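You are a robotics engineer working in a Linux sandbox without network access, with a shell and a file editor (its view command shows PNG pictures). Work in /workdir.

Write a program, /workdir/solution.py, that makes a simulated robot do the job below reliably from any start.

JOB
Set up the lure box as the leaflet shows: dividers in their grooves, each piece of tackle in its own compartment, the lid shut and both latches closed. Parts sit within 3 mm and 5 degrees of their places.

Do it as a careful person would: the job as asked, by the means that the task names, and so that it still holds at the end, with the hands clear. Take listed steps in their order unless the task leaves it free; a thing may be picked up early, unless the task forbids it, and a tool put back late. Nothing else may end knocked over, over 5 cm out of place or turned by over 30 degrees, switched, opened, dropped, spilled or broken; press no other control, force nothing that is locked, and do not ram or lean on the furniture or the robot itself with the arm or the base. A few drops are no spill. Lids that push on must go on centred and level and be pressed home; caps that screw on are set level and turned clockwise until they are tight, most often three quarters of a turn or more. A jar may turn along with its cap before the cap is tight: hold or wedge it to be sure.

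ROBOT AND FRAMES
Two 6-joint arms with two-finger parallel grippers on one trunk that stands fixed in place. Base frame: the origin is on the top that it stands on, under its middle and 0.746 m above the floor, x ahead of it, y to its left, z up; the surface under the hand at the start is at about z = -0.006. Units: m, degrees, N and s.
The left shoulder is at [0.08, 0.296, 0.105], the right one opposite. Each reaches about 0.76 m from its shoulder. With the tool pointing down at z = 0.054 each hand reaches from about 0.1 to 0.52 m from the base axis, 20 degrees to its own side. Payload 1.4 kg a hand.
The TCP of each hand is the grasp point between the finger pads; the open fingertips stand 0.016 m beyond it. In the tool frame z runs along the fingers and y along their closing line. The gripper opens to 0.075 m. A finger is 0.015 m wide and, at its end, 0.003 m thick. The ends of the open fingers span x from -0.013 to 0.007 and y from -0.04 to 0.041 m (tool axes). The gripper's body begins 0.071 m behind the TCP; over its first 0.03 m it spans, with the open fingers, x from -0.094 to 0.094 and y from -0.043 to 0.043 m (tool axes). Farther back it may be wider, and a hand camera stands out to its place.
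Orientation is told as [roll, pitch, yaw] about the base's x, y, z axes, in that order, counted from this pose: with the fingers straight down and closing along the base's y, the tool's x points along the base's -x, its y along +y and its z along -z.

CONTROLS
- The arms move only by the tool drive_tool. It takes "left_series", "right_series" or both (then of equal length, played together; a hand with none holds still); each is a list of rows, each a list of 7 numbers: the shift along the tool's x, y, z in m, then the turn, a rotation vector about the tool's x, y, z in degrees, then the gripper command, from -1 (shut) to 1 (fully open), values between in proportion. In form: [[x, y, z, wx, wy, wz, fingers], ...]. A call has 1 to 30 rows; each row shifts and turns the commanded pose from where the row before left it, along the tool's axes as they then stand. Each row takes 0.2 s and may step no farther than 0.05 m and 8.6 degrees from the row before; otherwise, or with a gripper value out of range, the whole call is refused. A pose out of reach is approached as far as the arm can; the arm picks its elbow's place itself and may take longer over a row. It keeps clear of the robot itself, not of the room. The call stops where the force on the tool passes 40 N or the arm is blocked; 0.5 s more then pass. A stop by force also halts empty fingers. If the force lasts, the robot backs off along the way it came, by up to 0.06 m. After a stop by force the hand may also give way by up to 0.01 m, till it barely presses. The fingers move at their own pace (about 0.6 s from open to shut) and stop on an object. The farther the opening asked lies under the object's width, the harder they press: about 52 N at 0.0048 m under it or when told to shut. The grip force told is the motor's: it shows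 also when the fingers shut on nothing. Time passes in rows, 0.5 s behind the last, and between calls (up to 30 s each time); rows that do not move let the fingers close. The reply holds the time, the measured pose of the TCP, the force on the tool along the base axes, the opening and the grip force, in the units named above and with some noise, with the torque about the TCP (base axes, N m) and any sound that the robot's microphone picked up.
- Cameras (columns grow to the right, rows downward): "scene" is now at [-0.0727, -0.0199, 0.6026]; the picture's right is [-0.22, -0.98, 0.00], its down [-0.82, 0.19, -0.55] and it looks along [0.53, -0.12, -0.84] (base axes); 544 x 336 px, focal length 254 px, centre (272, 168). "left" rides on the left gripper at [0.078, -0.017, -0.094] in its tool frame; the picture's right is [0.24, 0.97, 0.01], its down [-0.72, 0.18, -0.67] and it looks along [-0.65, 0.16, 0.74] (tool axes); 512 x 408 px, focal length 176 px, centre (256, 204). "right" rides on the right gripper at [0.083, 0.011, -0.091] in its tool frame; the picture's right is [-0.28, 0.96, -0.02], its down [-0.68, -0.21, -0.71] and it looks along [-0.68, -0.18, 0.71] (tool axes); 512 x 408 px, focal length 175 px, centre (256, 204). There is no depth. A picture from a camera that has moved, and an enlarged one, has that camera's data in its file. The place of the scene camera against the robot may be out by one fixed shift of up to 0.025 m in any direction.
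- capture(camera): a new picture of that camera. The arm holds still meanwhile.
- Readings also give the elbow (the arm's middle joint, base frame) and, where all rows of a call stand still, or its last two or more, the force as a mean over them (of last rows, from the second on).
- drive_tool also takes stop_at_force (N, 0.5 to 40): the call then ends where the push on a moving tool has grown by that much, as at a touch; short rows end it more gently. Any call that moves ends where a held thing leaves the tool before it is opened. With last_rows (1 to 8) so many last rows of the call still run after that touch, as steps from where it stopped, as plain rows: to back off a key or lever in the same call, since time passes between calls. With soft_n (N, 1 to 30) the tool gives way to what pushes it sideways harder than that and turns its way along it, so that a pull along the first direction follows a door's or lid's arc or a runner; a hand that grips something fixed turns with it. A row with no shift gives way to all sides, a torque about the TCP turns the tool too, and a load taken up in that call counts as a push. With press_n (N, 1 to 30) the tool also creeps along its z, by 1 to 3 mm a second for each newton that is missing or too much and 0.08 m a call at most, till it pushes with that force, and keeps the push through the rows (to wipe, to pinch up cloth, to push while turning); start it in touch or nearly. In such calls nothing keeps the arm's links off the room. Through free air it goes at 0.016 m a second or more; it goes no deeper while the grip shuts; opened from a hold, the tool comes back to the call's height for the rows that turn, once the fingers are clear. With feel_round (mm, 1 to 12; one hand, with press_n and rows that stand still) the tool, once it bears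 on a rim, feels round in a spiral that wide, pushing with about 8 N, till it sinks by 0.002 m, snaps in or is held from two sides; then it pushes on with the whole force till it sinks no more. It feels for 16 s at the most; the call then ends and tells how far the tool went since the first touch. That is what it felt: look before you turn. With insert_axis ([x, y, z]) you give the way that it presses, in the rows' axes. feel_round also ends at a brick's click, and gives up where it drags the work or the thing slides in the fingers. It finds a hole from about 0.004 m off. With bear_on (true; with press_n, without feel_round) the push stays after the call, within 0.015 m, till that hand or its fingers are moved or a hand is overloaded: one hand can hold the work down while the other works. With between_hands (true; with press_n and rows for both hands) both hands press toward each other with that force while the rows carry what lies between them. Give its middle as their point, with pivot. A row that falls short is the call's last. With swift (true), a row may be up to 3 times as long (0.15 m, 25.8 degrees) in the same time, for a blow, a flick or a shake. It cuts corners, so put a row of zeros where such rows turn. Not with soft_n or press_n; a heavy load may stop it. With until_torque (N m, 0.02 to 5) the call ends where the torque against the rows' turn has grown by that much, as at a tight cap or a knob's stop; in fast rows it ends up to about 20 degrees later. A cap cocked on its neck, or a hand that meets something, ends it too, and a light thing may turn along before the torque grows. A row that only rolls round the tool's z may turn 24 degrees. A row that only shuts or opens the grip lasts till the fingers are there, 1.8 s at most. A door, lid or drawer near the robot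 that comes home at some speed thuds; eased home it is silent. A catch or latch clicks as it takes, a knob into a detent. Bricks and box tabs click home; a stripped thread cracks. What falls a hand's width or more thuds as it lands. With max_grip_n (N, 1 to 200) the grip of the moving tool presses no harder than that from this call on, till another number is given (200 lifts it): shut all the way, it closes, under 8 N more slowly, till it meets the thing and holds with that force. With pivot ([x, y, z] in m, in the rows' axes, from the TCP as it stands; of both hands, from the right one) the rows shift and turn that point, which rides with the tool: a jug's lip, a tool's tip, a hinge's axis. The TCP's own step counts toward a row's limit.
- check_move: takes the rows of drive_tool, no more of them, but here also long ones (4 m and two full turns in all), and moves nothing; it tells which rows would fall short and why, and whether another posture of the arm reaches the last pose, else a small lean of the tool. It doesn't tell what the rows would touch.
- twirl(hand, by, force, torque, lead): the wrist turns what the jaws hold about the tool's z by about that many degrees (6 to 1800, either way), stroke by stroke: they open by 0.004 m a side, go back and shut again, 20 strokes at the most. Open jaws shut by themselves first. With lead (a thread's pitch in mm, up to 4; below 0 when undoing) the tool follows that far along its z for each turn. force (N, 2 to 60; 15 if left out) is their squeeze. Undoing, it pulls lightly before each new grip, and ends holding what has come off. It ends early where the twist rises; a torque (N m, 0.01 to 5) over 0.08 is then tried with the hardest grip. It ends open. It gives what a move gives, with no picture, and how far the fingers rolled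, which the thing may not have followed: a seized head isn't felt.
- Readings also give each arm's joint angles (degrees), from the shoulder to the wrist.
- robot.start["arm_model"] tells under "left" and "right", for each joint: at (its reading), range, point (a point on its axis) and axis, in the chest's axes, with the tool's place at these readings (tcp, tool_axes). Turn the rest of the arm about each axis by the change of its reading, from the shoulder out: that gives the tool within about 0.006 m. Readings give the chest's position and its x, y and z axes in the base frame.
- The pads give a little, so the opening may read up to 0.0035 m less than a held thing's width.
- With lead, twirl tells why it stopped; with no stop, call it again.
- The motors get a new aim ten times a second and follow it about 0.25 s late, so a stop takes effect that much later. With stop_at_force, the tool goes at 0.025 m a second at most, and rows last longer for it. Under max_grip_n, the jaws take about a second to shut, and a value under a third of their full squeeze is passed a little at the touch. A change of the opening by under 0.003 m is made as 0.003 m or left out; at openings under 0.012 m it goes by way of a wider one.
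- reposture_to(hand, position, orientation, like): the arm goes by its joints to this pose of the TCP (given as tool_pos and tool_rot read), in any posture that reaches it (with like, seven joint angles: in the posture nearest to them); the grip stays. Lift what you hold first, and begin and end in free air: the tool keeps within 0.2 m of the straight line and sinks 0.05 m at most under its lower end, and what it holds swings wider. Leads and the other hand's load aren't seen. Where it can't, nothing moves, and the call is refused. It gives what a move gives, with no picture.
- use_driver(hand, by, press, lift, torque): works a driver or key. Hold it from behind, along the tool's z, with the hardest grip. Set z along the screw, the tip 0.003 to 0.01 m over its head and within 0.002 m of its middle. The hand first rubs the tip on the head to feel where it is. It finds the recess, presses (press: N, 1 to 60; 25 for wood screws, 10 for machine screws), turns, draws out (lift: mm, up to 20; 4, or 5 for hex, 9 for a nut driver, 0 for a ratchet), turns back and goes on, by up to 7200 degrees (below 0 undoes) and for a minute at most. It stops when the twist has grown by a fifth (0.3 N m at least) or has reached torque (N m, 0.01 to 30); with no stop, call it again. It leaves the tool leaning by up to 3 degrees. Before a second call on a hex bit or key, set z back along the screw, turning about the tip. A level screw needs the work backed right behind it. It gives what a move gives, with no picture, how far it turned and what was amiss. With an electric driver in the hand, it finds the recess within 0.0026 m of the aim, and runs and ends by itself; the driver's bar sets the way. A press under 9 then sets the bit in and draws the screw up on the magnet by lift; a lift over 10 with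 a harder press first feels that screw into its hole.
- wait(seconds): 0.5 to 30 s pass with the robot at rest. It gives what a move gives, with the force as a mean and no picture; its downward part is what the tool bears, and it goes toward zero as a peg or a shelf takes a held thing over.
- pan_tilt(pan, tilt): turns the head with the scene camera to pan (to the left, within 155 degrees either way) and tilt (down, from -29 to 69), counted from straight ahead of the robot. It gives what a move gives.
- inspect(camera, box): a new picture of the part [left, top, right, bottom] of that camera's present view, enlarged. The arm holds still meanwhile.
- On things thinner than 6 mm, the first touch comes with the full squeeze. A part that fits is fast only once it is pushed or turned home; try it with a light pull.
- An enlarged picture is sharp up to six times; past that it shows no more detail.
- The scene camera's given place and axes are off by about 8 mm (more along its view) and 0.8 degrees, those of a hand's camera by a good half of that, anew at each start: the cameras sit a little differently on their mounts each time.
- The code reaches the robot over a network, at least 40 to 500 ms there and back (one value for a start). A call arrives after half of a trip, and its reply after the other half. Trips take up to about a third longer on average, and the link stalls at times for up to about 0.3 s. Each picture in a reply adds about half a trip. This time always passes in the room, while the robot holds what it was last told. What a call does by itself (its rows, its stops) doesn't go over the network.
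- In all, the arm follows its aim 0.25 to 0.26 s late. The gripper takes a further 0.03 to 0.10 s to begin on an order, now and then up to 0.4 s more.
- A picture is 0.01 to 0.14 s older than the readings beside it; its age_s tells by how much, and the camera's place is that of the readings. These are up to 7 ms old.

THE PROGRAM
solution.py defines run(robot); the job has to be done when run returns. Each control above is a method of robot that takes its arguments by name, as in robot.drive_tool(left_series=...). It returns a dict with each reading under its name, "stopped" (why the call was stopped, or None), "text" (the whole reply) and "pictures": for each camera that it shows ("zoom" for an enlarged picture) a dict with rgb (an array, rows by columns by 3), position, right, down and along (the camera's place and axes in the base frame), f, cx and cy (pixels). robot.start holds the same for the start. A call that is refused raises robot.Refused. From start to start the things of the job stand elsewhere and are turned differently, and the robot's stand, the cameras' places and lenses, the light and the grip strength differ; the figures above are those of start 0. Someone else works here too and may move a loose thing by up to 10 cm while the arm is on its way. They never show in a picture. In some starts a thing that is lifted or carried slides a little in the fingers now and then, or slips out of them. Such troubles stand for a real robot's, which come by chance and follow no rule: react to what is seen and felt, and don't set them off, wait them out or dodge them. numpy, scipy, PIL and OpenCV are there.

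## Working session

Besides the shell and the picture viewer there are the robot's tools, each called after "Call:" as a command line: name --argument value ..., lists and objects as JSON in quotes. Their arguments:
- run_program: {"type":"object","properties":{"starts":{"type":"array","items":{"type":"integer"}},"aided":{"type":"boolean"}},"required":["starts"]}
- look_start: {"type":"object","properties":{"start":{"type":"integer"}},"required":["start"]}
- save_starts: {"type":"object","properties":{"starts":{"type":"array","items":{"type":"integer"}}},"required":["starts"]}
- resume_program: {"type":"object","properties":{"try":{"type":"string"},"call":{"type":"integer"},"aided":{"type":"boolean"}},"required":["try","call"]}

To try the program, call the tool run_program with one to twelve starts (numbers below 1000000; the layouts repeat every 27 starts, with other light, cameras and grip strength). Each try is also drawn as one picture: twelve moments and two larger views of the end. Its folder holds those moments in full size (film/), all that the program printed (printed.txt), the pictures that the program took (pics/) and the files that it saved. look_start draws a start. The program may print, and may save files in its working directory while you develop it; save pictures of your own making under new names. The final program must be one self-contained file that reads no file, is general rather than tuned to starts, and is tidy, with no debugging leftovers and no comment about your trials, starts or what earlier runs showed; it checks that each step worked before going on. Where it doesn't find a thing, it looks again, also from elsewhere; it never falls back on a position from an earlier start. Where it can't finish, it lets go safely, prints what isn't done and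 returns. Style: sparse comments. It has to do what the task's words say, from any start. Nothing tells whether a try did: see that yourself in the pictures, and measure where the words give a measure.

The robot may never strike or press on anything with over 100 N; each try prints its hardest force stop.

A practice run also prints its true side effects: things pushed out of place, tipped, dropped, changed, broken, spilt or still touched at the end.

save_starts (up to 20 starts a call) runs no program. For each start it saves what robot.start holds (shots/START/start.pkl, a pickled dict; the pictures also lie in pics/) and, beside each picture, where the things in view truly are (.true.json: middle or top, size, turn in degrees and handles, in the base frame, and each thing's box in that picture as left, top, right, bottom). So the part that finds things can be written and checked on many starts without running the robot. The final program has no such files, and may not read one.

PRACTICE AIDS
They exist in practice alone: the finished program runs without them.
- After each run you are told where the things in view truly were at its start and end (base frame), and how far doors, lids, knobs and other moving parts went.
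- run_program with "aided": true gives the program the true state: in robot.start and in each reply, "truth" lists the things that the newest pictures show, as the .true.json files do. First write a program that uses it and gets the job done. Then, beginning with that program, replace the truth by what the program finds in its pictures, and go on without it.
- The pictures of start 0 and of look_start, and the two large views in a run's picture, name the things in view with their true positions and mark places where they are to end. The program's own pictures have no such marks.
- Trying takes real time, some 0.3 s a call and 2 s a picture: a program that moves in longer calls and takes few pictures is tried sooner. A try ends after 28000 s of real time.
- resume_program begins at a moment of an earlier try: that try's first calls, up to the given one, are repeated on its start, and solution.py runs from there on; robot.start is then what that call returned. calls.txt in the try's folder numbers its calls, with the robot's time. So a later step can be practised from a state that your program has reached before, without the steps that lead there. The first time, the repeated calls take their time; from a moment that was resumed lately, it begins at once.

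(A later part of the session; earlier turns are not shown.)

```bash
cd /workdir && cat dev/p5_find.py dev/p5_match.py dev/p6_scene.py
```

```text
# ---------------------------------------------------------------- colours

HUES = {'red': (3, 11), 'orange': (29, 13), 'yellow': (51, 9), 'blue': (218, 17), 'purple': (268, 20), 'pink': (332, 15)}


def ramp(x, a, b):
    return np.clip((x - a) / (b - a), 0, 1)


def table_colour(view):
    """The colour of the table top: that of the lighter, plain and pale parts of the picture."""
    rgb, grey = view.rgb[::3, ::3], cv2.blur(view.grey, (3, 3))[::3, ::3]
    uv = np.dstack(np.meshgrid(np.arange(0, view.size[0], 3), np.arange(0, view.size[1], 3)))
    plain = ndimage.maximum_filter(grey, 3) < 1.12 * ndimage.minimum_filter(grey, 3) + 3
    good = plain & (view.hidden[::3, ::3] == 0) & (rgb.min(2) > 0.6 * rgb.max(2)) & (view.rays(uv)[..., 2] < -0.4)
    good = good if good.sum() > 30 else np.ones_like(good)
    return np.median(rgb[good & (grey >= 0.65 * np.percentile(grey[good], 90))], axis=0) + 1


def layer(view, name):
    """How much each pixel has the named colour or look, mostly from 0 to 1. The table counts as white."""
    if name not in view.layers:
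        view.layers[name] = np.float32(new_layer(view, name))
    return view.layers[name]


def new_layer(view, name):
    if name == 'hsv':
        return cv2.cvtColor(np.float32((cv2.GaussianBlur(view.rgb, (0, 0), 0.7) + 3) / view.white), cv2.COLOR_RGB2HSV)
    hue, saturation, light = cv2.split(layer(view, 'hsv'))

    def near(middle, width):
        return ramp(np.abs(wrap(hue - middle)), 1.4 * width, 0.7 * width)

    if name in HUES:
        return near(*HUES[name]) * ramp(saturation, *((0.15, 0.4) if 180 < HUES[name][0] < 300 else (0.28, 0.55))) * ramp(light, 0.12, 0.3)
    if name == 'green':
        return near(155, 35) * ramp(saturation, 0.07, 0.14) * ramp(saturation, 0.55, 0.4) * ramp(light, 0.95, 0.7)
    if name == 'olive':
        return near(80, 28) * ramp(saturation, 0.2, 0.35)
    if name == 'wood':
        return near(30, 18) * ramp(saturation, 0.1, 0.2) * ramp(saturation, 0.65, 0.52)
    if name == 'pale':
        return ramp(saturation, 0.25, 0.16) * ramp(light, 0.35, 0.5)
    if name == 'light':
        return np.log(np.clip(light, 0.2, 2))
    if name == 'busy':
        rough = cv2.morphologyEx(cv2.GaussianBlur(layer(view, 'light'), (0, 0), view.f / 600), cv2.MORPH_GRADIENT,
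                                 np.ones((int(view.f / 120) * 2 + 1,) * 2))
        return ramp(rough, 0.12, 0.25)
    if name == 'plain':
        return layer(view, 'pale') * (1 - layer(view, 'busy'))
    if name == 'slats':
        return layer(view, 'busy') * np.maximum(layer(view, 'pale'), layer(view, 'wood'))
    if name == 'ridge':
        ridge = layer(view, 'light') - cv2.GaussianBlur(layer(view, 'light'), (0, 0), view.f / 250)
        return np.tanh(8 * ridge) - layer(view, 'wood')
    raise KeyError(name)


# ---------------------------------------------------------------- searching with marks

def lattice(xs, ys, zs):
    return np.stack(np.meshgrid(xs, ys, zs, indexing='ij'), -1).reshape(-1, 3).astype(float)


def ring(radius, z, n=12):
    a = np.arange(n) * 2 * np.pi / n
    return np.c_[radius * np.cos(a), radius * np.sin(a), np.full(n, z)]


def gather(views, name, P, unseen=0.0):
    """A layer's mean value at points of the scene over the views that show them."""
    total, count = np.zeros(P.shape[:-1]), np.zeros(P.shape[:-1])
    for view in views:
        uv = np.clip(view.project(P), -9, 9999)
        seen = view.shows(uv)
        total += sample(layer(view, name), uv) * seen
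        count += seen
    return np.where(count > 0, total / np.maximum(count, 1), unseen)


def seeds(views, name, z, allowed, most=500):
    """Points at the height z where the views have this look."""
    P = np.vstack([view.on_level(np.argwhere((layer(view, name) > 0.5) & (view.hidden == 0))[:, ::-1], z) for view in views])
    P = P[allowed(P)]
    for cell in (0.003, 0.006, 0.012, 0.024, 0.048):
        P = P[np.unique(np.round(P[:, :2] / cell) @ [1, 1e4], return_index=True)[1]]
        if len(P) <= most:
            break
    return P


def spot(views, score, starts, z, turns, size, anchor=(0, 0), spread=0.01):
    """The pose on the table z that scores best, and its score.

    score(read) rates many poses at once; read(layer, points, unseen) gives the layer at points of the thing.
    The search begins with the thing's anchor at each of the starts, in so many turns.
    """
    rng = np.random.default_rng(0)

    def placed(X, points):
        c, s = np.cos(X[:, 2:]), np.sin(X[:, 2:])
        x, y = points[:, 0] - anchor[0], points[:, 1] - anchor[1]
        return np.dstack([X[:, :1] + c * x - s * y, X[:, 1:2] + s * x + c * y, 0 * c + z + points[:, 2]])

    if not len(starts):
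        return None, -1.0
    X = np.repeat(np.asarray(starts, float), turns, axis=0)
    X[:, 2] = (np.arange(len(X)) + np.repeat(rng.random(len(starts)), turns)) * 2 * np.pi / turns * (turns > 1)
    step = np.array([spread, spread, min(np.pi / turns, 2 * spread / size) * (turns > 1)])
    for keep in (60, 40, 25, 15, 10, 6, 4, 3, 1):
        values = score(lambda name, points, unseen=0.0: gather(views, name, placed(X, points), unseen))
        best = X[np.argsort(-values)[:keep]]
        X = np.vstack([best, best[np.arange(360) % len(best)] + rng.normal(size=(360, 3)) * step])
        step *= 0.68
    return pose(placed(best, np.zeros((1, 3)))[0, 0], rz(deg(best[0, 2]))), values.max()


def box_score(read):
    """A dark green oblong with two orange latches at its front."""
    inside = lattice(np.linspace(-0.128, 0.128, 7), np.linspace(-0.078, 0.078, 5), [0.003, 0.043])
    outside = np.vstack([lattice([-0.16, 0.16], [-0.06, 0, 0.06], [0.02]), lattice([-0.12, -0.04, 0.04, 0.12], [-0.11, 0.11], [0.02])])
    latches = lattice([-0.085, -0.065, 0.065, 0.085], [-0.098, -0.11], [0.028])
    return read('green', inside, 0.35).mean(1) - 0.6 * read('green', outside, 0.1).mean(1) + 0.4 * read('orange', latches, 0.3).mean(1)


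def wall_score(read):
    along = np.linspace(-0.8, 0.8, 40)
    return (read('olive', lattice(along, [0.012, 0.05], [0])) * read('pale', lattice(along, [-0.012, -0.05], [0]))).mean(1)


LEAFLET = pose(R=rx(-31.3))
LEAFLET_SIZE = (0.218, 0.302)
LEAFLET_PANELS = np.array([[-106, 51, 50, 29, 100], [103, 49, 52, 33, 100], [-160, 207, 22, 14, 100], [48, 210, 50, 24, 55],
                           [-56, 141, 43, 25, 45], [49, 141, 43, 25, 40], [-160, 118, 22, 13, 50], [-57, 207, 22, 13, 50],
                           [152, 208, 22, 13, 50], [-65, 287, 142, 9, 50]]) / 1000


def leaflet_score(read):
    """The likeness to a white card with the leaflet's dark panels."""
    P = lattice(np.linspace(-0.228, 0.228, 24), [0], np.linspace(0.007, 0.311, 17))
    x, z, wide, high, dark = LEAFLET_PANELS.T
    shade = ((abs(P[:, :1] - x) < wide) & (abs(P[:, 2:] - z) < high)) @ dark + 0.04 * (abs(P[:, ::2]) > LEAFLET_SIZE).any(1)
    light = read('light', apply(LEAFLET, P), np.nan)
    seen = np.isfinite(light)
    count = seen.sum(1, keepdims=True) + 1e-6
    light = (np.nan_to_num(light) - np.nansum(light, 1, keepdims=True) / count) * seen
    return -unit(light) @ unit(shade - shade.mean())


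RACK = np.array([0.1, 0.03, 0.018])
SLOTS = (np.arange(6) - 2.5) * 0.034
DIVIDER = np.array([0.0015, 0.0395, 0.039])
SLOT_FLOOR = 0.006


def rack_score(read):
    """A patch of pale slats and wood on the plain table."""
    inside = lattice(np.linspace(-0.09, 0.09, 10), [-0.03, -0.01, 0.01, 0.03], [0.015, 0.04])
    outside = np.vstack([lattice([-0.15, 0.15], [-0.03, 0, 0.03], [0.02]), lattice(SLOTS, [-0.075, 0.075], [0.02])])
    return (read('slats', inside, 0.3).mean(1) + 0.6 * read('plain', outside, 0.6).mean(1) +
            np.minimum(read('wood', inside).mean(1), 0.15) - 0.6)


def slots_score(read):
    """The light top edges of six dividers."""
    top = SLOT_FLOOR + DIVIDER[2]
    edges = read('ridge', lattice(SLOTS, np.linspace(-0.034, 0.034, 7), [top - 0.001]))
    beyond = read('ridge', lattice(SLOTS, [-0.046, 0.046], [top - 0.001]))
    ends, past = (read('wood', lattice([-x, x], [-0.02, 0, 0.02], [RACK[2]]), 0.3) for x in (0.094, 0.125))
    return edges.mean(1) - 0.3 * beyond.mean(1) + 0.5 * (ends - past).mean(1) + rack_score(read)


def round_score(colour, radius, z):
    def score(read):
        inside = np.vstack([ring(0.8 * radius, z), ring(0.4 * radius, z, 5)])
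        around_it = ring(1.5 * radius + 0.004, z, 16)
        return (read(colour, inside, 0.3).mean(1) - 3 * read(colour, around_it).mean(1) -
                0.4 * (1 - read('pale', ring(radius + 0.028, 0.01), 0.8).mean(1)))
    return score


def bait_score(colour):
    def score(read):
        flanks = np.vstack([lattice([-0.02, -0.007, 0.007, 0.02], [-0.02, 0.02], [0.009]), lattice([-0.041, 0.041], [0], [0.009])])
        bare = 0.4 * (1 - read('pale', flanks * [1.4, 1.7, 1], 0.8).mean(1))
        if colour != 'white':
            body = np.vstack([lattice(np.linspace(-0.028, 0.028, 9), [0], [0.01]), lattice([-0.012, 0, 0.012], [-0.006, 0.006], [0.01])])
            return read(colour, body, 0.3).mean(1) - 1.5 * read(colour, flanks).mean(1) - bare
        head = read('red', lattice([-0.026, -0.021], [-0.004, 0, 0.004], [0.01]), 0.2).mean(1)
        along = np.linspace(-0.011, 0.021, 5)
        body, sides = lattice(along, [-0.002, 0.002], [0.012]), lattice(along, [-0.013, 0.013], [0.006])
        relief = np.clip(read('light', body) - read('light', sides), -0.3, 0.3).mean(1)
        return head * (0.3 + 0.4 * read('pale', body, 0.5).mean(1) + 1.5 * relief) - 2 * read('red', np.vstack([flanks, sides])).mean(1) - bare
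    return score


# ---------------------------------------------------------------- matching outlines

class Shape:
    """Points along the edges of a convex solid. Its tint names a layer that is stronger inside than around it."""

    def __init__(self, points, tint=None):
        self.points, self.tint, hull, rows = points, tint, ConvexHull(points), []
        for i, k in np.argwhere(hull.neighbors > np.arange(len(hull.neighbors))[:, None]):
            faces = hull.equations[[i, hull.neighbors[i, k]], :3]
            a, b = points[np.delete(hull.simplices[i], k)]
            if faces[0] @ faces[1] < 0.9999:
                n = max(1, int((75 if len(points) < 20 else 35) * np.sqrt(norm(b - a))))
                rows += [[a + (b - a) * (j + 0.5) / n, unit(b - a), *faces] for j in range(n)]
        self.edges = np.array(rows)

    def seen(self, view, T, screens):
        """The edge points that the view shows, and what each asks of the edge field."""
        P, along, one, other = self.edges.transpose(1, 0, 2)
        sight = unit(apply(inv(T), view.T[:3, 3]) - P)
        facing = (sight * one).sum(1) > 0, (sight * other).sum(1) > 0
        rim = facing[0] != facing[1]
        keep = rim | (facing[0] & ((one * other).sum(1) < 0.92))
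        W = apply(T, P[keep])
        keep[keep] = view.shows(np.clip(view.project(W), -9, 9999), 2) & ~behind(W + 0.003 * unit(view.T[:3, 3] - W), view.T[:3, 3], screens)
        out = np.cross(along, sight)[keep]
        out *= np.sign((out * (one + other)[keep]).sum(1))[:, None]
        x, y = unit((out @ T[:3, :3].T @ view.T[:3, :3])[:, :2]).T
        share = rim[keep] * (0.6 if self.tint else 0.0)
        weight = norm(out, axis=1) * np.where(rim[keep], 1, 0.6)
        return P[keep], np.c_[(1 - share) * (x * x - y * y), (1 - share) * 2 * x * y, -share * x, -share * y] * weight[:, None], weight.sum()


def edge_field(view, tint, blur):
    """For each pixel, the direction of the edges near it (as a doubled angle) and the slope of a layer."""
    def slope(image):
        return [cv2.Sobel(image, -1, 1 - k, k) / 8 for k in (0, 1)]

    if (tint, blur) not in view.layers:
        if blur:
            field = cv2.GaussianBlur(edge_field(view, tint, 0), (0, 0), blur) * np.float32(np.hypot(1, blur / 1.3))
        else:
            x, y = slope(view.logs)
            power = (x * x + y * y).mean(2)
            total = power + 6 * np.median(power) + 0.006 ** 2 + 0.25 * cv2.dilate(power, np.ones((5, 5)))
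            u, v = slope(layer(view, tint or 'light'))
            steep = cv2.dilate(np.hypot(u, v), np.ones((5, 5))) + 0.04
            field = np.dstack([1.25 * (x * x - y * y).mean(2) / total, 2.5 * (x * y).mean(2) / total, u / steep, v / steep])
        view.layers[tint, blur] = field
    return view.layers[tint, blur]


def match(views, parts, T, sigma, screens=(), pivot=(0, 0, 0)):
    """Fits the outlines of parts, each (shape, pose in the thing), for a thing that is near T.

    sigma is the doubt about T: shifts along and turns about its own axes at the pivot.
    Returns the pose and how well the edges agree (up to 1).
    """
    rng, sigma, P0 = np.random.default_rng(0), np.asarray(sigma, float), pose(pivot)
    mean, cov = np.zeros(6), np.eye(6) * 1.7
    for count in [320] + [160] * 21 + [1]:
        X = mean + rng.normal(size=(count, 6)) @ np.linalg.cholesky(cov).T * (np.arange(count) > 0)[:, None]
        poses = np.tile(np.eye(4), (count, 1, 1))
        poses[:, :3, 3], poses[:, :3, :3] = (X * sigma)[:, :3], Rotation.from_rotvec((X * sigma)[:, 3:]).as_matrix()
        poses = T @ P0 @ poses @ inv(P0)
        hiding = list(screens) + [block(poses[0] @ at, s.points.min(0), s.points.max(0)) for s, at in parts if len(s.points) < 20]
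        value, quality = -(X * X).sum(1) / 2, []
        for view in views:
            M, got, most = np.float32(inv(view.T) @ poses), 0.0, 1e-6
            for shape, at in parts:
                P, wanted, weight = shape.seen(view, poses[0] @ at, hiding if len(parts) > 1 else screens)
                if len(P):
                    uv = view.pixels(np.float32(apply(at, P)) @ M[:, :3, :3].transpose(0, 2, 1) + M[:, None, :3, 3])
                    blur = 2 ** int(np.clip(np.log2(0.5 * np.median(norm(uv.std(0), axis=1)) + 1e-6), 0, 4))
                    got, most = got + (sample(edge_field(view, shape.tint, blur), uv) * wanted).sum((1, 2)), most + weight
            value = value + 40 * got / max(most, 40)
            quality += [got[0] / most] if most > 15 else []
        best = X[np.argsort(-value)[:20]]
        cov = 0.35 * cov + 0.6 * (best - mean).T @ (best - mean) / len(best)
        mean = np.average(best, axis=0, weights=1 / np.arange(3, 3 + len(best)))
    return poses[0], np.mean(quality or [0.0])


# ---------------------------------------------------------------- the things of the job

LID, LID_OPEN, LATCH_OPEN, LATCHES = 0.172, 130.0, 70.0, (-0.075, 0.075)
GROOVES = [(k * PITCH, -ROW) for k in (-2, -1, 0, 1)] + [(k * PITCH, ROW) for k in (-1, 1)]
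RACK_SHAPE = Shape(corners(block(pose(), RACK * [-1, -1, 0], RACK)))


def lid_frame(B, angle):
    return B @ pose([0, 0.087, BOX[2]], rx(-angle))


def latch_frame(B, x, angle):
    return B @ pose([x, -0.088, 0.022], rx(angle))


def disc(radius, bottom, top, tint=None):
    return Shape(np.vstack([ring(radius, bottom, 40), ring(radius, top, 40)]), tint)


class Part:
    """A thing that goes into the box: T is its pose on the table, seat its pose in the box, place the seat it is to have.

    It is gripped at the height grip with the force squeeze; where it is alike, it may be let go in any of its yaws.
    """

    T, seat, place, done = None, None, None, False
    squeeze, slack, leans, alike = 15, 0.014, (0,), True


class Divider(Part):
    name, width, grip, squeeze, yaws = 'divider', 0.003, 0.028, 200, (90, 270)
    points = np.vstack([lattice([-0.0015, 0.0015], [-0.0395, 0.0395], [0.004, 0.035]),
                        lattice([-0.0006, 0.0006], [-0.0375, 0.0375], [0, 0.039])])
    shapes, faint_shape = [Shape(points, 'light')], Shape(points)
    balls = np.c_[lattice([0], np.linspace(-0.036, 0.036, 7), [0.003, 0.02, 0.036]), np.full(21, 0.003)]

    def __init__(self, slot):
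        self.slot = pose([slot, 0, SLOT_FLOOR])

    def solid(self, T):
        return block(T, DIVIDER * [-1, -1, 0], DIVIDER)


class Round(Part):
    yaws, turns, anchor = range(0, 360, 15), 1, (0, 0)

    def __init__(self, name, colour, x, radius, level):
        self.name, self.mark, self.level, self.place = name, colour, level, pose([x, -ROW, FLOOR])
        self.balls = np.vstack([np.c_[ring(self.width / 2 - 0.008, z, 8), np.full(8, 0.008)] for z in (0.008, self.height - 0.008)])
        self.score = round_score(colour, radius, level)

    def solid(self, T):
        return drum(T, self.width / 2, 0, self.height)


class Bobber(Round):
    width, height, grip, leans = 0.031, 0.034, 0.015, (0, -20, 20)

    def __init__(self, colour, x):
        super().__init__(colour + ' bobber', colour, x, 0.015, 0.015)
        self.shapes = [Shape(np.vstack([ring(0.0155 * np.cos(a), 0.015 + 0.0155 * np.sin(a), 32)
                                        for a in rad(np.arange(-75, 90, 10))]), colour)]


class Tub(Round):
    width, height, grip = 0.032, 0.028, 0.021

    def __init__(self, name, colour, x):
        super().__init__(name + ' tub', colour, x, 0.016, 0.025)
        self.shapes = [disc(0.016, 0.0205, 0.0277, colour)]


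class Spool(Round):
    width, height, grip = 0.056, 0.018, 0.011

    def __init__(self, x):
        super().__init__('leader spool', 'pink', x, 0.0215, 0.018)
        self.shapes = [disc(0.0215, 0.0179, 0.018, 'pink'), disc(0.028, 0.016, 0.018)]


class Bait(Part):
    width, height, grip, level, yaws, turns, alike, leans = 0.019, 0.018, 0.009, 0.01, (0, 180), 16, False, (0, -15, 15)
    profile = np.array([[-31, -29, -25, -18, -10, -3, 5, 13, 21, 28, 31], [1.5, 4, 6.5, 8.5, 9.4, 9.5, 9, 7.8, 5.8, 3.3, 1.2],
                        [1.5, 4, 6.2, 8.1, 8.9, 9, 8.5, 7.4, 5.5, 3.1, 1.2]]).T / 1000
    points = np.vstack([np.c_[np.full(20, x), ring(1, 0, 20)[:, :2] * [wide, high] + [0, 0.009]] for x, wide, high in profile])
    lip = Shape(corners(block(pose([-0.0265, -0.0055, 0.009], rz(220)), [0, -0.0006, -0.0055], [0.0125, 0.0006, 0.0055])))
    balls = beads([-0.028, 0, 0.009, 0.009], [0.026, 0, 0.009, 0.009], 5)

    def __init__(self, colour, x):
        self.name, self.place, self.score = colour + ' crankbait', pose([x + 0.0022, ROW + 0.0005, FLOOR]), bait_score(colour)
        if colour == 'white':
            self.mark, self.anchor, self.shapes = 'red', (-0.024, 0), [Shape(self.points), Shape(self.points[:80], 'red'), self.lip]
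        else:
            self.mark, self.anchor, self.shapes = colour, (0, 0), [Shape(self.points, colour), self.lip]

    def solid(self, T):
        return block(T, [-0.037, -0.013, 0], [0.035, 0.01, self.height], 0.008)


def tackle_list():
    """The tackle in the leaflet's order."""
    return [Bobber('red', -0.1105), Tub('split shot', 'blue', -0.066), Bobber('yellow', -0.022), Tub('swivel', 'purple', 0.022),
            Spool(0.0885), Bait('orange', -2 * PITCH), Bait('blue', 0), Bait('white', 2 * PITCH)]


class Scene:
    """Where everything is."""

    def __init__(self, rig):
        self.rig, self.tackle, self.dividers = rig, tackle_list(), [Divider(x) for x in SLOTS]
        self.lid, self.latches, self.rack, self.furniture = LID_OPEN, {x: LATCH_OPEN for x in LATCHES}, None, []

    @property
    def B(self):
        return self.rig.known.box()

    @property
    def z(self):
        return self.B[2, 3]

    @property
    def racked(self):
        return [d for d in self.dividers if d.slot is not None]

    def where(self, thing):
        return thing.T if thing.seat is None else self.B @ thing.seat

    def blocks(self, skip=()):
        B, (x, y, z) = self.B, BOX
        out = self.furniture + [block(B, [-x, c - WALL / 2, 0], [x, c + WALL / 2, z]) for c in (WALL / 2 - y, 0, y - WALL / 2)]
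        out += [block(B, [c - WALL / 2, -y, 0], [c + WALL / 2, y, z]) for c in (WALL / 2 - x, x - WALL / 2)]
        if 'ribs' not in skip:
            out += [block(B, [k * PITCH - 0.0036, a, 0], [k * PITCH + 0.0036, b, 0.043]) for k in range(-2, 3)
                    for a, b in ((-y, -0.079), (-0.0045, 0.0045), (0.079, y))]
        if 'lid' not in skip:
            out += [block(lid_frame(B, self.lid), [-a, -b, -0.001], [a, 0, 0.005]) for a, b in ((x, LID), (0.03, 0.184))]
        out += [block(latch_frame(B, c, angle), [-0.018, -0.008, -0.003], [0.018, 0.007, 0.031])
                for c, angle in self.latches.items() if c not in skip]
        if self.rack is not None and 'rack' not in skip:
            out.append(block(self.rack, RACK * [-1, -1, 0], RACK))
        return out + [t.solid(self.where(t)) for t in self.dividers + self.tackle if t not in skip and self.where(t) is not None]

    def space(self, arm, width, load=None, skip=(), dip=0.0, alone=False):
        others = [] if alone else [around(part) for a in self.rig.arms.values() if a is not arm for part in a.parts()]
        return Space(arm, self.blocks(skip) + others, self.z, width, load, dip)

    def open_to(self, P, margin=0.0):
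        return Solids(self.furniture + FRAME).distances(P).min(0) > margin

    def mask(self, view, also=()):
        """The view with the box, the furniture and these solids hidden."""
        latches = [block(latch_frame(self.B, x, a), [-0.02, -0.009, -0.004], [0.02, 0.008, 0.033]) for x, a in self.latches.items()]
        return view.without(self.furniture + latches + [block(self.B, BOX * [-1, -1, 0], BOX)] + list(also))

    def screens(self, views, T, skip):
        """The solids that may stand between the cameras and a thing at T."""
        blocks = self.blocks(['lid', 'ribs', *skip])
        sight = np.vstack([np.linspace(T[:3, 3], view.T[:3, 3], 20) for view in views])
        return list(itertools.compress(blocks, Solids(blocks).distances(sight).min(1) < 0.06))

    def find_box(self, views):
        starts = seeds(views, 'green', self.z + 0.025, lambda P: norm(P[:, :2] - [0.25, 0], axis=1) < 0.9, 150)
        T, score = spot(views, box_score, starts, self.z, 16, 0.13, spread=0.02)
        return T if score > 0.75 else None

    def find_furniture(self, views):
        def near(P):
            return norm(P - self.B[:3, 3], axis=1) < 0.75

        self.furniture = []
        wall, score = spot(views, wall_score, seeds(views, 'olive', self.z, near, 200), self.z, 24, 0.5, spread=0.03)
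        if score > 0.1 and (apply(inv(wall), [self.B[:3, 3], *ARM_BASE.values()])[:, 1] < -0.05).all():
            self.furniture.append(block(wall, [-2, 0, 0], [2, 1, 2]))
        starts = seeds(views, 'busy', self.z + 0.044, lambda P: near(P) & self.open_to(P), 900)
        leaflet, score = spot(views, leaflet_score, starts, self.z, 18, 0.2, (-0.106, 0.026), 0.015)
        if score > 0.55:
            wide, high = LEAFLET_SIZE
            self.furniture += [block(leaflet @ LEAFLET, [-wide - 0.005, -0.003, 0], [wide + 0.005, 0.01, high + 0.005]),
                               block(leaflet, [-wide, 0.09, 0], [wide, 0.2, 0.15])]
        return score > 0.55

    def set_rack(self, T):
        self.rack = T
        for d in self.racked:
            d.T = T @ d.slot

    def find_rack(self, views, centre, reach):
        """Looks for the block with the dividers. Returns whether it was found."""
        views = [self.mask(view) for view in views]
        starts = seeds(views, 'slats', self.z + 0.03, lambda P: norm(P - centre, axis=1) < reach, 600)
        T, _ = spot(views, rack_score, starts, self.z, 12, 0.1, spread=0.015)
        if T is None:
            return False
        starts = apply(T, lattice(np.linspace(-0.03, 0.03, 21), [-0.01, 0, 0.01], [0]))
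        T, _ = spot(views, slots_score, starts, self.z, 60, 0.08, spread=0.003)
        if self.rack is not None and T[:3, 0] @ self.rack[:3, 0] < 0:
            T = T @ pose(R=rz(180))
        return self.sight_rack(views, [T @ pose([k * (SLOTS[1] - SLOTS[0]), 0, 0]) for k in (0, -1, 1)], 0.006)

    def sight_rack(self, views, guesses, doubt):
        parts = [(RACK_SHAPE, pose())] + [(d.faint_shape, d.slot) for d in self.racked]
        T, quality = max((match(views, parts, T, [doubt, doubt, 0, 0, 0, 5 * doubt]) for T in guesses), key=lambda fit: fit[1])
        log('rack', T[:3, 3], yaw_of(T), quality)
        if quality < 0.2:
            return False
        self.set_rack(T)
        for d in self.racked * 2:
            self.sight_divider(d, views, 0.001, [0, -0.016, 0.016])
        return True

    def sight_divider(self, d, views, doubt, shifts=(0,)):
        """Measures how a divider stands in its slot."""
        screens, sigma = self.screens(views, d.T, [d]), [doubt, 0.006, 0, 0, 0.03, 8 * doubt]
        T, quality = max((match(views, [(d.faint_shape, pose())], d.T @ pose([0, y, 0]), sigma, screens, d.grip * UP) for y in shifts),
                         key=lambda fit: fit[1])
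        log('  divider', local(d.T, T), quality)
        if quality > 0.25:
            d.T = pose(apply(T, d.grip * UP) - d.grip * UP, rz(yaw_of(T)))
            d.slot = inv(self.rack) @ d.T
        return quality > 0.25

    def find_tackle(self, thing, views, centre, reach):
        """Looks for one piece of tackle on the table. Returns whether it was found."""
        others = [t.solid(t.T) for t in self.tackle if t is not thing and t.T is not None and t.mark == thing.mark]
        views = [self.mask(view, others) for view in views]
        starts = seeds(views, thing.mark, self.z + thing.level, lambda P: norm(P - centre, axis=1) < reach)
        T, score = spot(views, thing.score, starts, self.z, thing.turns, 0.03, thing.anchor, 0.004)
        if score < 0.55:
            return False
        guesses = [T] if thing.alike else [T, T @ pose(R=rz(180))]
        T, quality = max((self.outline(thing, views, T, [0.003, 0.003, 0, 0, 0, 0.12 * (not thing.alike)]) for T in guesses),
                         key=lambda fit: fit[1])
        log('found', thing.name, T[:3, 3], yaw_of(T), score, quality)
        if quality > 0.2:
            thing.T = T
        return quality > 0.2

    def outline(self, thing, views, T, sigma):
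        return match(views, [(shape, pose()) for shape in thing.shapes], T, sigma, self.screens(views, T, [thing]), thing.grip * UP)

    def refresh(self, view, but=None):
        """Notes the tackle that has been moved, as far as this view tells."""
        for thing in self.tackle:
            if thing is not but and thing.T is not None:
                score = thing.score(lambda name, points, unseen=0.0: gather([view], name, apply(thing.T, points)[None], unseen))
                if score[0] < 0.4:
                    self.find_tackle(thing, [view], thing.T[:3, 3], 0.13)

    def free_spots(self, view):
        """Bare places on the table, each with its distance to the nearest thing."""
        P = lattice(np.arange(0.1, 0.6, 0.02), np.arange(-0.6, 0.4, 0.02), [self.z])
        patch = np.vstack([ring(0.02, 0, 6), ring(0.04, 0), ring(0.06, 0, 24)])
        bare = gather([self.mask(view)], 'plain', P[:, None] + patch).min(1) > 0.3
        room = Solids(self.blocks() + FRAME + [block(self.B, BOX * [-1, -1, 0], BOX + [0, 0.11, 0])]).distances(P).min(0)
        return P[bare & (room > 0.055)], room[bare & (room > 0.055)]
```

```bash
cd /workdir && cat dev/p7_plan.py dev/p8_job.py
```

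```text
# ---------------------------------------------------------------- choosing grasps

PAD = np.array([-0.001, 0.0, TIP - 0.005])
TILTS = (0, -8, -15, -22, -30, -36, -42, -47, 10, 20, 30, 40)
Hold = namedtuple('Hold', 'merit arm tilt lean yaw out')


def grasp(thing, T, hold):
    """The tool's pose for a hold on the thing at T."""
    R = rz(hold.yaw) @ rx(hold.lean) @ DOWN @ ry(hold.tilt)
    low = ((FINGER[:, :3] - PAD) @ (R[2] * [1, 0, 1]) - FINGER[:, 3]).min() - abs(R[2, 1]) * (thing.width + thing.slack) / 2
    return T @ pose(max(thing.grip, 0.0025 - low) * UP - R @ PAD, R)


def rated(thing, T, hold, space, boxed):
    """The hold with its merit (about the clearance in mm) and its way out, or None where it is impossible."""
    G, best = grasp(thing, T, hold), None
    q = hold.arm.solve(G, 2)
    room, own = (-1, -1) if q is None else space.gaps(q)
    if min(room, own) < -0.001:
        return None
    ways = [0.05 * UP] if boxed else [0.035 * UP] + [0.03 * unit(UP - 2 * G[:3, 2]) + 0.005 * UP] * (not isinstance(thing, Divider))
    for out in ways:
        above = hold.arm.solve(shifted(G, out), 2)
        if above is not None:
            least, own_least = np.minimum((room, own), space.gaps(above))
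            limit = min(np.minimum(np.array([q, above]) - Q_LOW - [0, 0, 19, 0, 0, 0], Q_HIGH - [q, above]).min(), 10)
            merit = (1000 * min(3 * least + 0.004 if boxed else least, 0.012, own_least / 2, 0.0015 * limit) +
                     0.2 * limit - 0.03 * abs(hold.tilt) - 0.15 * abs(hold.lean))
            if min(least, own_least) > -0.001 and (best is None or merit > best.merit + 0.5):
                best = hold._replace(merit=merit, out=out)
    return best


def grip_space(scene, thing, arm, boxed):
    return scene.space(arm, min(OPEN, thing.width + (0.006 if boxed else thing.slack)), skip=[thing], dip=0.02, alone=True)


def holds(scene, thing, T, boxed, styles=None):
    """All holds on the thing at T, best first. A style is (arm, tilt, lean)."""
    arms = scene.rig.arms.values()
    spaces = {arm: grip_space(scene, thing, arm, boxed) for arm in arms}
    found = [rated(thing, T, Hold(0, *style, yaw, None), spaces[style[0]], boxed)
             for style in styles or itertools.product(arms, TILTS, thing.leans) for yaw in thing.yaws]
    return sorted(filter(None, found), key=lambda hold: -hold.merit)


def pairs(thing, firsts, lasts):
    """(merit, first, last) for the holds at two places that are one and the same in the hand, best first."""
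    def kind(hold):
        return hold[1:4 if thing.alike else 5]

    best = {kind(hold): hold for hold in reversed(lasts)}
    found = [(a, best[kind(a)]) for a in firsts if kind(a) in best]
    return sorted([(min(a.merit, b.merit) + 0.1 * (a.merit + b.merit) - 3 * (not a.arm.calibrated), a, b) for a, b in found],
                  key=lambda leg: -leg[0])


def stopover(scene, thing, firsts, lasts, view):
    """A place on the table where the thing can be taken anew: (merit, the legs that lead there, its pose)."""
    styles = [list(dict.fromkeys(hold[1:4] for hold in found))[:n] for found, n in ((firsts, 4), (lasts, 3))]
    P, room = scene.free_spots(view)
    cost = -np.minimum(room, 0.11)
    for arm, tilt, _ in (styles[0][0], styles[1][0]):
        cost += 0.5 * np.abs(norm(P[:, :2] - ARM_BASE[arm.side][:2], axis=1) - 0.33 + 0.002 * tilt)
    best = (-np.inf, [], None)
    for p in P[np.argsort(cost)][:60:3]:
        for yaw in [0] if thing.alike else range(0, 360, 30):
            S = pose(p, rz(yaw))
            there = pairs(thing, firsts, holds(scene, thing, S, False, styles[0]))
            onward = there and pairs(thing, holds(scene, thing, S, False, styles[1]), lasts)
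            if onward:
                merits = there[0][0], onward[0][0]
                best = max(best, (0.8 * min(merits) + 0.2 * max(merits), there, S), key=lambda found: found[0])
        if best[0] > min(firsts[0].merit, lasts[0].merit):
            break
    return best


def best_sweep(scene, sweeps, width, skip):
    """Of sweeps, each (cost, tool poses), the one that an arm follows best, as (arm, its index)."""
    best = (-np.inf, None, None)
    for arm in scene.rig.arms.values():
        space = scene.space(arm, width, skip=skip, dip=0.02, alone=True)
        for k, (cost, poses) in enumerate(sweeps):
            merit = 22 - cost - 6 * (not arm.calibrated)
            way = [arm.solve(T, 3) for T in poses] if merit > best[0] else [None]
            if all(q is not None for q in way):
                room, own = np.min([space.gaps(q) for q in way], axis=0)
                limit = np.minimum(np.array(way) - Q_LOW - [0, 0, 19, 0, 0, 0], Q_HIGH - way).min()
                merit += 1000 * min(room, own / 2, 0.002 * limit, 0.02) + 0.1 * min(limit, 20) - 22
                if min(room, own) > 0 and merit > best[0]:
                    best = merit, arm, k
    if best[1] is None:
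        raise Trouble('no arm reaches that far')
    return best[1:]


# ---------------------------------------------------------------- the job

class Job:
    def __init__(self, robot):
        self.rig = Rig(robot)
        self.scene, self.known, self.arms = Scene(self.rig), self.rig.known, self.rig.arms
        self.parked = {'right': np.array([-125.0, 0, 65, 75, 0, 0]), 'left': np.array([self.arms['left'].q[0], -15, 70, 70, 0, 0])}
        self.overview = None

    # moving about

    def go(self, arm, goal, load=None, skip=()):
        """Moves through free air to a tool pose or to joint angles."""
        q = goal if np.ndim(goal) == 1 else arm.solve(goal, -1)
        way = None if q is None else self.scene.space(arm, max(arm.width, arm.opening), load, skip).route(arm.q, q)
        if way is None:
            raise Trouble('there is no free way for the %s arm' % arm.side)
        stopped = arm.follow(way[1:], 0.04 if load is None else 0.03, rest=3)
        log('go', arm.side, q.round(), len(way), stopped, (q - arm.q).round(1))
        if stopped:
            raise Trouble('the %s arm was stopped: %s' % (arm.side, stopped))

    def raise_arms(self):
        for arm in self.arms.values():
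            T, turn = arm.T, rz(arm.q[0])
            lifts = [arm.solve(pose(T[:3, 3] + 0.05 * UP, turn @ ry(-a) @ turn.T @ T[:3, :3])) for a in (0, 10, 20, 30)]
            arm.follow([q for q in lifts if q is not None][:1] + [np.r_[arm.q[0], -15, 70, 70, 0, 0], self.parked[arm.side]])

    def park(self, but=None):
        for arm in self.arms.values():
            if arm is not but and np.abs(arm.q - self.parked[arm.side]).max() > 5:
                self.go(arm, self.parked[arm.side])

    def use(self, arm):
        self.park(but=arm)
        if not arm.calibrated:
            self.calibrate(arm)

    # looking about

    def face(self, point, turn=0.0, tilt=58.0):
        return self.rig.turn_head(deg(np.arctan2(point[1], point[0] + 0.16)) + turn, tilt)

    def box_outline(self, scale=1.1):
        return corners(block(self.scene.B, -scale * BOX * [1, 1, 0], scale * BOX))

    def find_box(self):
        scene, views = self.scene, []
        for pan in (-15, -55, 25, -95, 65):
            views.append(self.rig.turn_head(pan, 52))
            rough = scene.find_box(views)
            if rough is not None:
                view = self.face(rough[:3, 3])
                again = scene.find_box([view])
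                self.known.reset_box(rough if again is None else again)
                if self.known.learn_box(self.rig.close_up(view, self.box_outline(1.2)), box_bands, 0.015, 0.3) > 0.3:
                    return view
        raise Trouble('the lure box is not to be seen')

    def survey(self):
        scene, views = self.scene, [self.find_box()]
        self.overview = self.rig.close_up(views[0], ring(0.5, 0) + scene.B[:3, 3], 9)
        views[0].T = self.known.camera(views[0])
        views += [self.face(scene.B[:3, 3], 45, 55), self.face(scene.B[:3, 3], 0, 35)]
        if not scene.find_furniture(views):
            scene.find_furniture(views + [self.face(scene.B[:3, 3], -35, 40)])
        self.face(scene.B[:3, 3])
        self.calibrate(self.arms['right'])
        self.overview.T = self.known.camera(self.overview)
        self.locate(scene.tackle + ['rack'], [self.overview])

    def viewpoints(self, arm, points, count):
        """Joint settings from which the hand's camera sees these points."""
        rng, space, mount = np.random.default_rng(0), self.scene.space(arm, OPEN), self.known.hand_camera(arm.side)
        view, middle, found = View(self.rig.lenses[arm.side], arm.T @ mount), points.mean(0), []
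        for part in arm.parts()[:6]:
            view.hide(part)
        screens = [block(lid_frame(self.scene.B, max(self.scene.lid, 90)), [-BOX[0], -LID, 0], [BOX[0], 0, 0.004])] + FRAME
        for _ in range(6000):
            eye = middle + rng.uniform([-0.27, -0.27, 0.14], [0.27, 0.27, 0.3])
            R = rot(rng.normal(size=3) * [0.45, 0.45, 0]) @ rz(rng.uniform(0, 360)) @ DOWN
            view.T = pose(eye, R @ mount[:3, :3])
            if R[2, 2] < -0.55 and view.shows(view.project(points), 5).mean() > 0.85:
                q = arm.solve(view.T @ inv(mount), 5)
                if q is not None and not behind(middle[None], eye, screens)[0] and space.clearance(q) > 0.035:
                    found.append(q)
                    if len(found) == count:
                        break
        return found

    def calibrate(self, arm):
        """Looks at the box from many sides, which tells the errors of the arm's joints and of its camera."""
        options, done = self.viewpoints(arm, self.box_outline(), 60), []
        for _ in range(min(14, len(options))):
            spread = [min([norm((q - d) * [1, 1.5, 1.5, 1, 1, 0.4]) for d in done] or [-norm(q - arm.q)]) for q in options]
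            q = options.pop(int(np.argmax(spread)))
            try:
                self.go(arm, q)
            except Trouble:
                continue
            view = self.rig.close_up(self.rig.wide(arm.side), self.box_outline(1.1 if done else 1.35))
            quality = self.known.learn_box(view, box_bands, (0.025, 0.015, 0.012, 0.008)[min(len(done), 3)])
            log('cal', quality)
            if quality > 0.4:
                done.append(q)
            if len(done) == 8:
                break
        if len(done) < 4:
            raise Trouble('the %s hand gets no good view of the box' % arm.side)
        arm.calibrated = True

    def look_around(self, centre):
        """Views of the table from the head, then from a hand for what the head has not seen, beginning near centre."""
        yield self.rig.close_up(self.face(centre), ring(0.17, 0) + centre, 2)
        self.park()
        P = lattice(np.arange(-0.05, 0.8, 0.04), np.arange(-0.8, 0.45, 0.04), [self.scene.z + 0.015])
        P = P[self.scene.open_to(P, 0.015) & (norm(P - ARM_BASE['right'], axis=1) < 0.8)]
        for turn in (-45, 40, 0):
            view = self.rig.close_up(self.face(self.scene.B[:3, 3], turn, 60), P, 4)
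            yield view
            P = P[~view.shows(view.project(P[:, None] + ring(0.03, 0, 6))).all(1)] if turn else P
        for _ in range(5):
            target = P[np.argmin(norm(P - centre, axis=1))] if len(P) else centre
            for arm in self.arms.values():
                options = self.viewpoints(arm, ring(0.1, 0) + target, 12)
                if options:
                    self.use(arm)
                    self.go(arm, min(options, key=lambda q: norm((arm.tool(q) @ self.known.mount[arm.side])[:2, 3] - target[:2])))
                    view = self.rig.close_up(self.rig.wide(arm.side), ring(0.25, 0) + target, 4)
                    yield view
                    P = P[~view.shows(view.project(P[:, None] + ring(0.02, 0, 6))).all(1)]
                    break
            P = P[norm(P - target, axis=1) > 0.05]

    def locate(self, things, views=()):
        """Finds pieces of tackle, or the 'rack', anywhere on the table."""
        scene, missing = self.scene, list(things)
        last = scene.rack if missing == ['rack'] else missing[0].T
        for view in itertools.chain(views, self.look_around((scene.B if last is None else last)[:3, 3])):
            missing = [t for t in missing if not (scene.find_rack([view], scene.B[:3, 3], 0.65) if t == 'rack' else
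                                                  scene.find_tackle(t, [view], scene.B[:3, 3], 0.8))]
            if not missing:
                break
        self.face(scene.B[:3, 3])
        return not missing

    def sight_box(self, view, hidden=()):
        """Follows the box, which slides easily."""
        seen = view.without(hidden)
        for shift, turn, reach in ((0.001, 0.4, 0.004), (0.006, 2.5, 0.015)):
            self.known.loosen_box(shift, turn)
            before = self.scene.B
            quality = self.known.learn_box(seen, box_bands, reach)
            log('box', view.camera, quality, local(before, self.scene.B))
            if quality > 0.4:
                view.T = seen.T
                return True
        return False

    # taking and placing

    def take(self, thing, hold):
        """Closes the fingers on the thing."""
        scene, arm, boxed = self.scene, hold.arm, thing.seat is not None
        self.use(arm)
        arm.opening = opening = min(OPEN, thing.width + (0.007 if boxed else thing.slack))
        self.go(arm, shifted(grasp(thing, scene.where(thing), hold), hold.out))
        before = scene.where(thing)
        self.sight(thing, arm)
        T = scene.where(thing)
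        again = rated(thing, T, hold, grip_space(scene, thing, arm, boxed), boxed)
        log('take', thing.name, hold.merit, arm.side, hold[2:5], again and again.merit, 'moved', local(before, T), check(self, thing, T))
        if again is None or again.merit < min(hold.merit - 2, 6) or norm(gap(before, T) * [1, 1, 1, 0, 0, 0.05]) > 0.015:
            raise Trouble('the %s is not where it was' % thing.name)
        G = grasp(thing, T, hold)
        stopped = arm.glide(shifted(G, 0.85 * hold.out), G, step=0.008)
        miss = np.inf if stopped else arm.settle(G, 0.001, 2)
        if miss < 0.004:
            arm.set_fingers(0, thing.squeeze)
        log('gripped', stopped, miss, arm.width * 1000, self.rig.reply[arm.side + '_wrist_force'])
        if not arm.has(thing):
            arm.set_fingers(opening)
            arm.glide(shifted(G, hold.out))
            raise Trouble('the fingers missed the %s' % thing.name)

    def sight(self, thing, arm):
        """Measures a thing below the hand."""
        scene, T, wide = self.scene, self.scene.where(thing), self.rig.wide(arm.side)
        if thing.seat is not None:
            if not self.sight_seat(thing, wide):
                self.recover(thing, T)
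                raise Trouble('the %s is not where it was' % thing.name)
            return
        scene.refresh(wide, but=thing)
        near = self.rig.close_up(wide, moved(T, thing.balls + [0, 0, 0, 0.02]))
        if isinstance(thing, Divider):
            if not (scene.sight_divider(thing, [near], 0.002) or scene.sight_rack([wide], [scene.rack], 0.008)):
                self.locate(['rack'], [wide])
                raise Trouble('the dividers are not where they were')
            return
        T, quality = scene.outline(thing, [near], T, [0.003, 0.003, 0.0005, 0, 0, 0.06 * (not thing.alike)])
        log('sight', quality)
        if quality > 0.35 and thing.alike:
            thing.T = T
        elif not (scene.find_tackle(thing, [near], T[:3, 3], 0.04) or scene.find_tackle(thing, [wide], T[:3, 3], 0.15)):
            self.locate([thing])
            raise Trouble('the %s is not where it was' % thing.name)

    def lift(self, thing, hold):
        G = grasp(thing, self.scene.where(thing), hold)
        thing.T = thing.seat = thing.slot = None
        hold.arm.glide(shifted(G, hold.out))
        self.keep(thing, hold.arm)

    def keep(self, thing, arm):
        """Makes sure that the thing is still in the hand."""
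        if not arm.has(thing):
            log('LOST', thing.name, arm.width, self.rig.reply['text'][-300:])
            self.recover(thing, pose(arm.T[:3, 3] * [1, 1, 0] + self.scene.z * UP))
            raise Trouble('the %s slipped from the fingers' % thing.name)

    def recover(self, thing, T):
        thing.T, thing.seat = T, None
        if isinstance(thing, Divider) or not self.locate([thing]):
            thing.T = None

    def bring(self, thing, hold, T):
        """Carries the held thing to just above the pose T."""
        try:
            self.go(hold.arm, shifted(grasp(thing, T, hold), hold.out), moved(inv(grasp(thing, pose(), hold)), thing.balls))
        finally:
            self.keep(thing, hold.arm)

    def sight_held(self, thing, arm, held):
        """Measures the box, and the thing that is held above it. Returns that thing's pose in the tool."""
        near, load = moved(arm.T @ held, thing.balls + [0, 0, 0, 0.015]), [thing.solid(arm.T @ held)]
        wide = self.rig.wide(arm.side)
        if not self.sight_box(wide, load):
            self.find_box()
            return None
        views = [self.rig.close_up(wide, near), self.rig.close_up(self.rig.wide('scene'), np.vstack([near[:, :3], self.box_outline()]), 2)]
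        if not self.sight_box(views[1], load):
            views.pop()
        if isinstance(thing, Divider):
            sigma = [0.0006, 0.003, 0.002, 0.03, 0.012, 0.01]
        else:
            sigma = [0.0025, 0.0025, 0.002] + ([0, 0, 0] if thing.alike else [0, 0.05, 0.05])
        T, quality = self.scene.outline(thing, views, arm.T @ held, sigma)
        log('held', quality, local(arm.T @ held, T), check(self, thing, T))
        return inv(arm.T) @ T if quality > 0.25 else held

    def sight_seat(self, thing, wide):
        """Measures a thing in the box."""
        scene = self.scene
        self.sight_box(wide)
        near = self.rig.close_up(wide, moved(scene.where(thing), thing.balls + [0, 0, 0, 0.015]))
        if isinstance(thing, Divider):
            sigma = [0.001, 0.0005, 0.002, 0.01, 0.01, 0.02]
        else:
            sigma = [0.003, 0.004, 0, 0, 0, 0.08 * (not thing.alike)]
        T, quality = scene.outline(thing, [near], scene.where(thing), sigma)
        log('seat', thing.name, quality, local(scene.B @ thing.place, T), check(self, thing, T))
        if quality > 0.25:
            thing.seat = inv(scene.B) @ T
            miss = gap(thing.place, thing.seat)
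            thing.done = norm(miss[:3]) < 0.0018 and norm(miss[3:]) < rad(3)
        return quality > 0.25

    def let_go(self, thing, hold):
        arm = hold.arm
        arm.set_fingers(thing.width + 0.007)
        arm.glide(shifted(arm.T, 0.8 * hold.out), rest=2)

    def set_down(self, thing, hold, T):
        self.bring(thing, hold, T)
        hold.arm.glide(shifted(grasp(thing, T, hold), -0.0005 * UP), step=0.005)
        self.let_go(thing, hold)
        thing.T = T

    def set_in(self, thing, hold):
        """Lowers the held thing into its place in the box and checks how it sits."""
        scene, arm, held = self.scene, hold.arm, inv(grasp(thing, pose(), hold))
        for nudge in ([0, 0], [0, 0], [0, 0.0015], [0, -0.0015], [0.0012, 0], [-0.0012, 0], [0, 0.003], [0, -0.003]):
            if norm(gap(arm.T, shifted(grasp(thing, scene.B @ thing.place, hold), hold.out))[:3]) > 0.012:
                self.bring(thing, hold, scene.B @ thing.place)
            seen = self.sight_held(thing, arm, held)
            if seen is None:
                continue
            held = seen
            P = scene.B @ pose([*nudge, 0]) @ thing.place @ inv(held)
            log('hover', arm.settle(shifted(P, 0.045 * UP), 0.0006))
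            for height, step in ((0.032, 0.004), (0.012, 0.006), (0.003, 0.004)):
                stopped = arm.glide(shifted(P, height * UP), step=step)
                log('down', height, stopped, gap(P, arm.T)[:3] @ scene.B[:3, :3] * 1000, self.rig.reply[arm.side + '_wrist_force'])
                if stopped or gap(P, arm.T)[2] > height + 0.004:
                    break
            else:
                if isinstance(thing, Divider):
                    arm.glide(shifted(P, -0.005 * UP), step=0.004)
                    log('home', gap(P, arm.T)[:3] @ scene.B[:3, :3] * 1000, self.rig.reply[arm.side + '_wrist_force'])
                else:
                    arm.settle(shifted(P, 0.003 * UP), 0.0006, 3)
                arm.glide(P, step=0.003)
                log('set', gap(P, arm.T)[:3] @ scene.B[:3, :3] * 1000)
                self.let_go(thing, hold)
                thing.seat = thing.place
                if not self.sight_seat(thing, self.rig.wide(arm.side)):
                    self.recover(thing, scene.where(thing))
                return
            arm.glide(shifted(P, hold.out), rest=2)
            self.keep(thing, arm)
        raise Trouble('the %s does not go into its place' % thing.name)

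    # the steps

    def fit_divider(self, groove):
        scene, place = self.scene, pose([*groove, FLOOR])
        if scene.rack is None and not self.locate(['rack']):
            raise Trouble('the dividers are not to be seen')
        lasts = holds(scene, Divider(0), scene.B @ place, True)
        legs = [(*leg, d) for d in scene.racked for leg in pairs(d, holds(scene, d, d.T, False), lasts)[:1]]
        if not legs:
            raise Trouble('no divider is within reach')
        _, first, last, d = max(legs, key=lambda leg: leg[0])
        self.take(d, first)
        d.place = place
        self.lift(d, first)
        self.set_in(d, last)
        return True

    def stow(self, thing):
        scene = self.scene
        if scene.where(thing) is None and not self.locate([thing]):
            raise Trouble('the %s is not to be seen' % thing.name)
        firsts = holds(scene, thing, scene.where(thing), thing.seat is not None)
        lasts = holds(scene, thing, scene.B @ thing.place, True)
        legs, stop = pairs(thing, firsts, lasts), None
        log('plan', thing.name, [h.merit for h in firsts[:1] + lasts[:1]], [leg[0] for leg in legs[:1]])
        if firsts and lasts and thing.seat is None and (not legs or legs[0][0] < 5):
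            merit, there, S = stopover(scene, thing, firsts, lasts, self.overview)
            log('stopover', merit, S is not None and S[:3, 3])
            if not legs or merit > legs[0][0] + 2.5:
                legs, stop = there, S
        if not legs:
            raise Trouble('the %s is out of reach' % thing.name)
        _, first, last = legs[0]
        self.take(thing, first)
        self.lift(thing, first)
        if stop is None:
            self.set_in(thing, last)
        else:
            self.set_down(thing, last, stop)
        return thing.done

    def persist(self, step, *arguments, tries=7):
        """Repeats a step till it reports success."""
        trouble = Trouble('it did not come right in %d tries' % tries)
        for _ in range(tries):
            try:
                if step(*arguments):
                    return
            except Trouble as error:
                log('TROUBLE', error)
                trouble = error
        raise trouble
```

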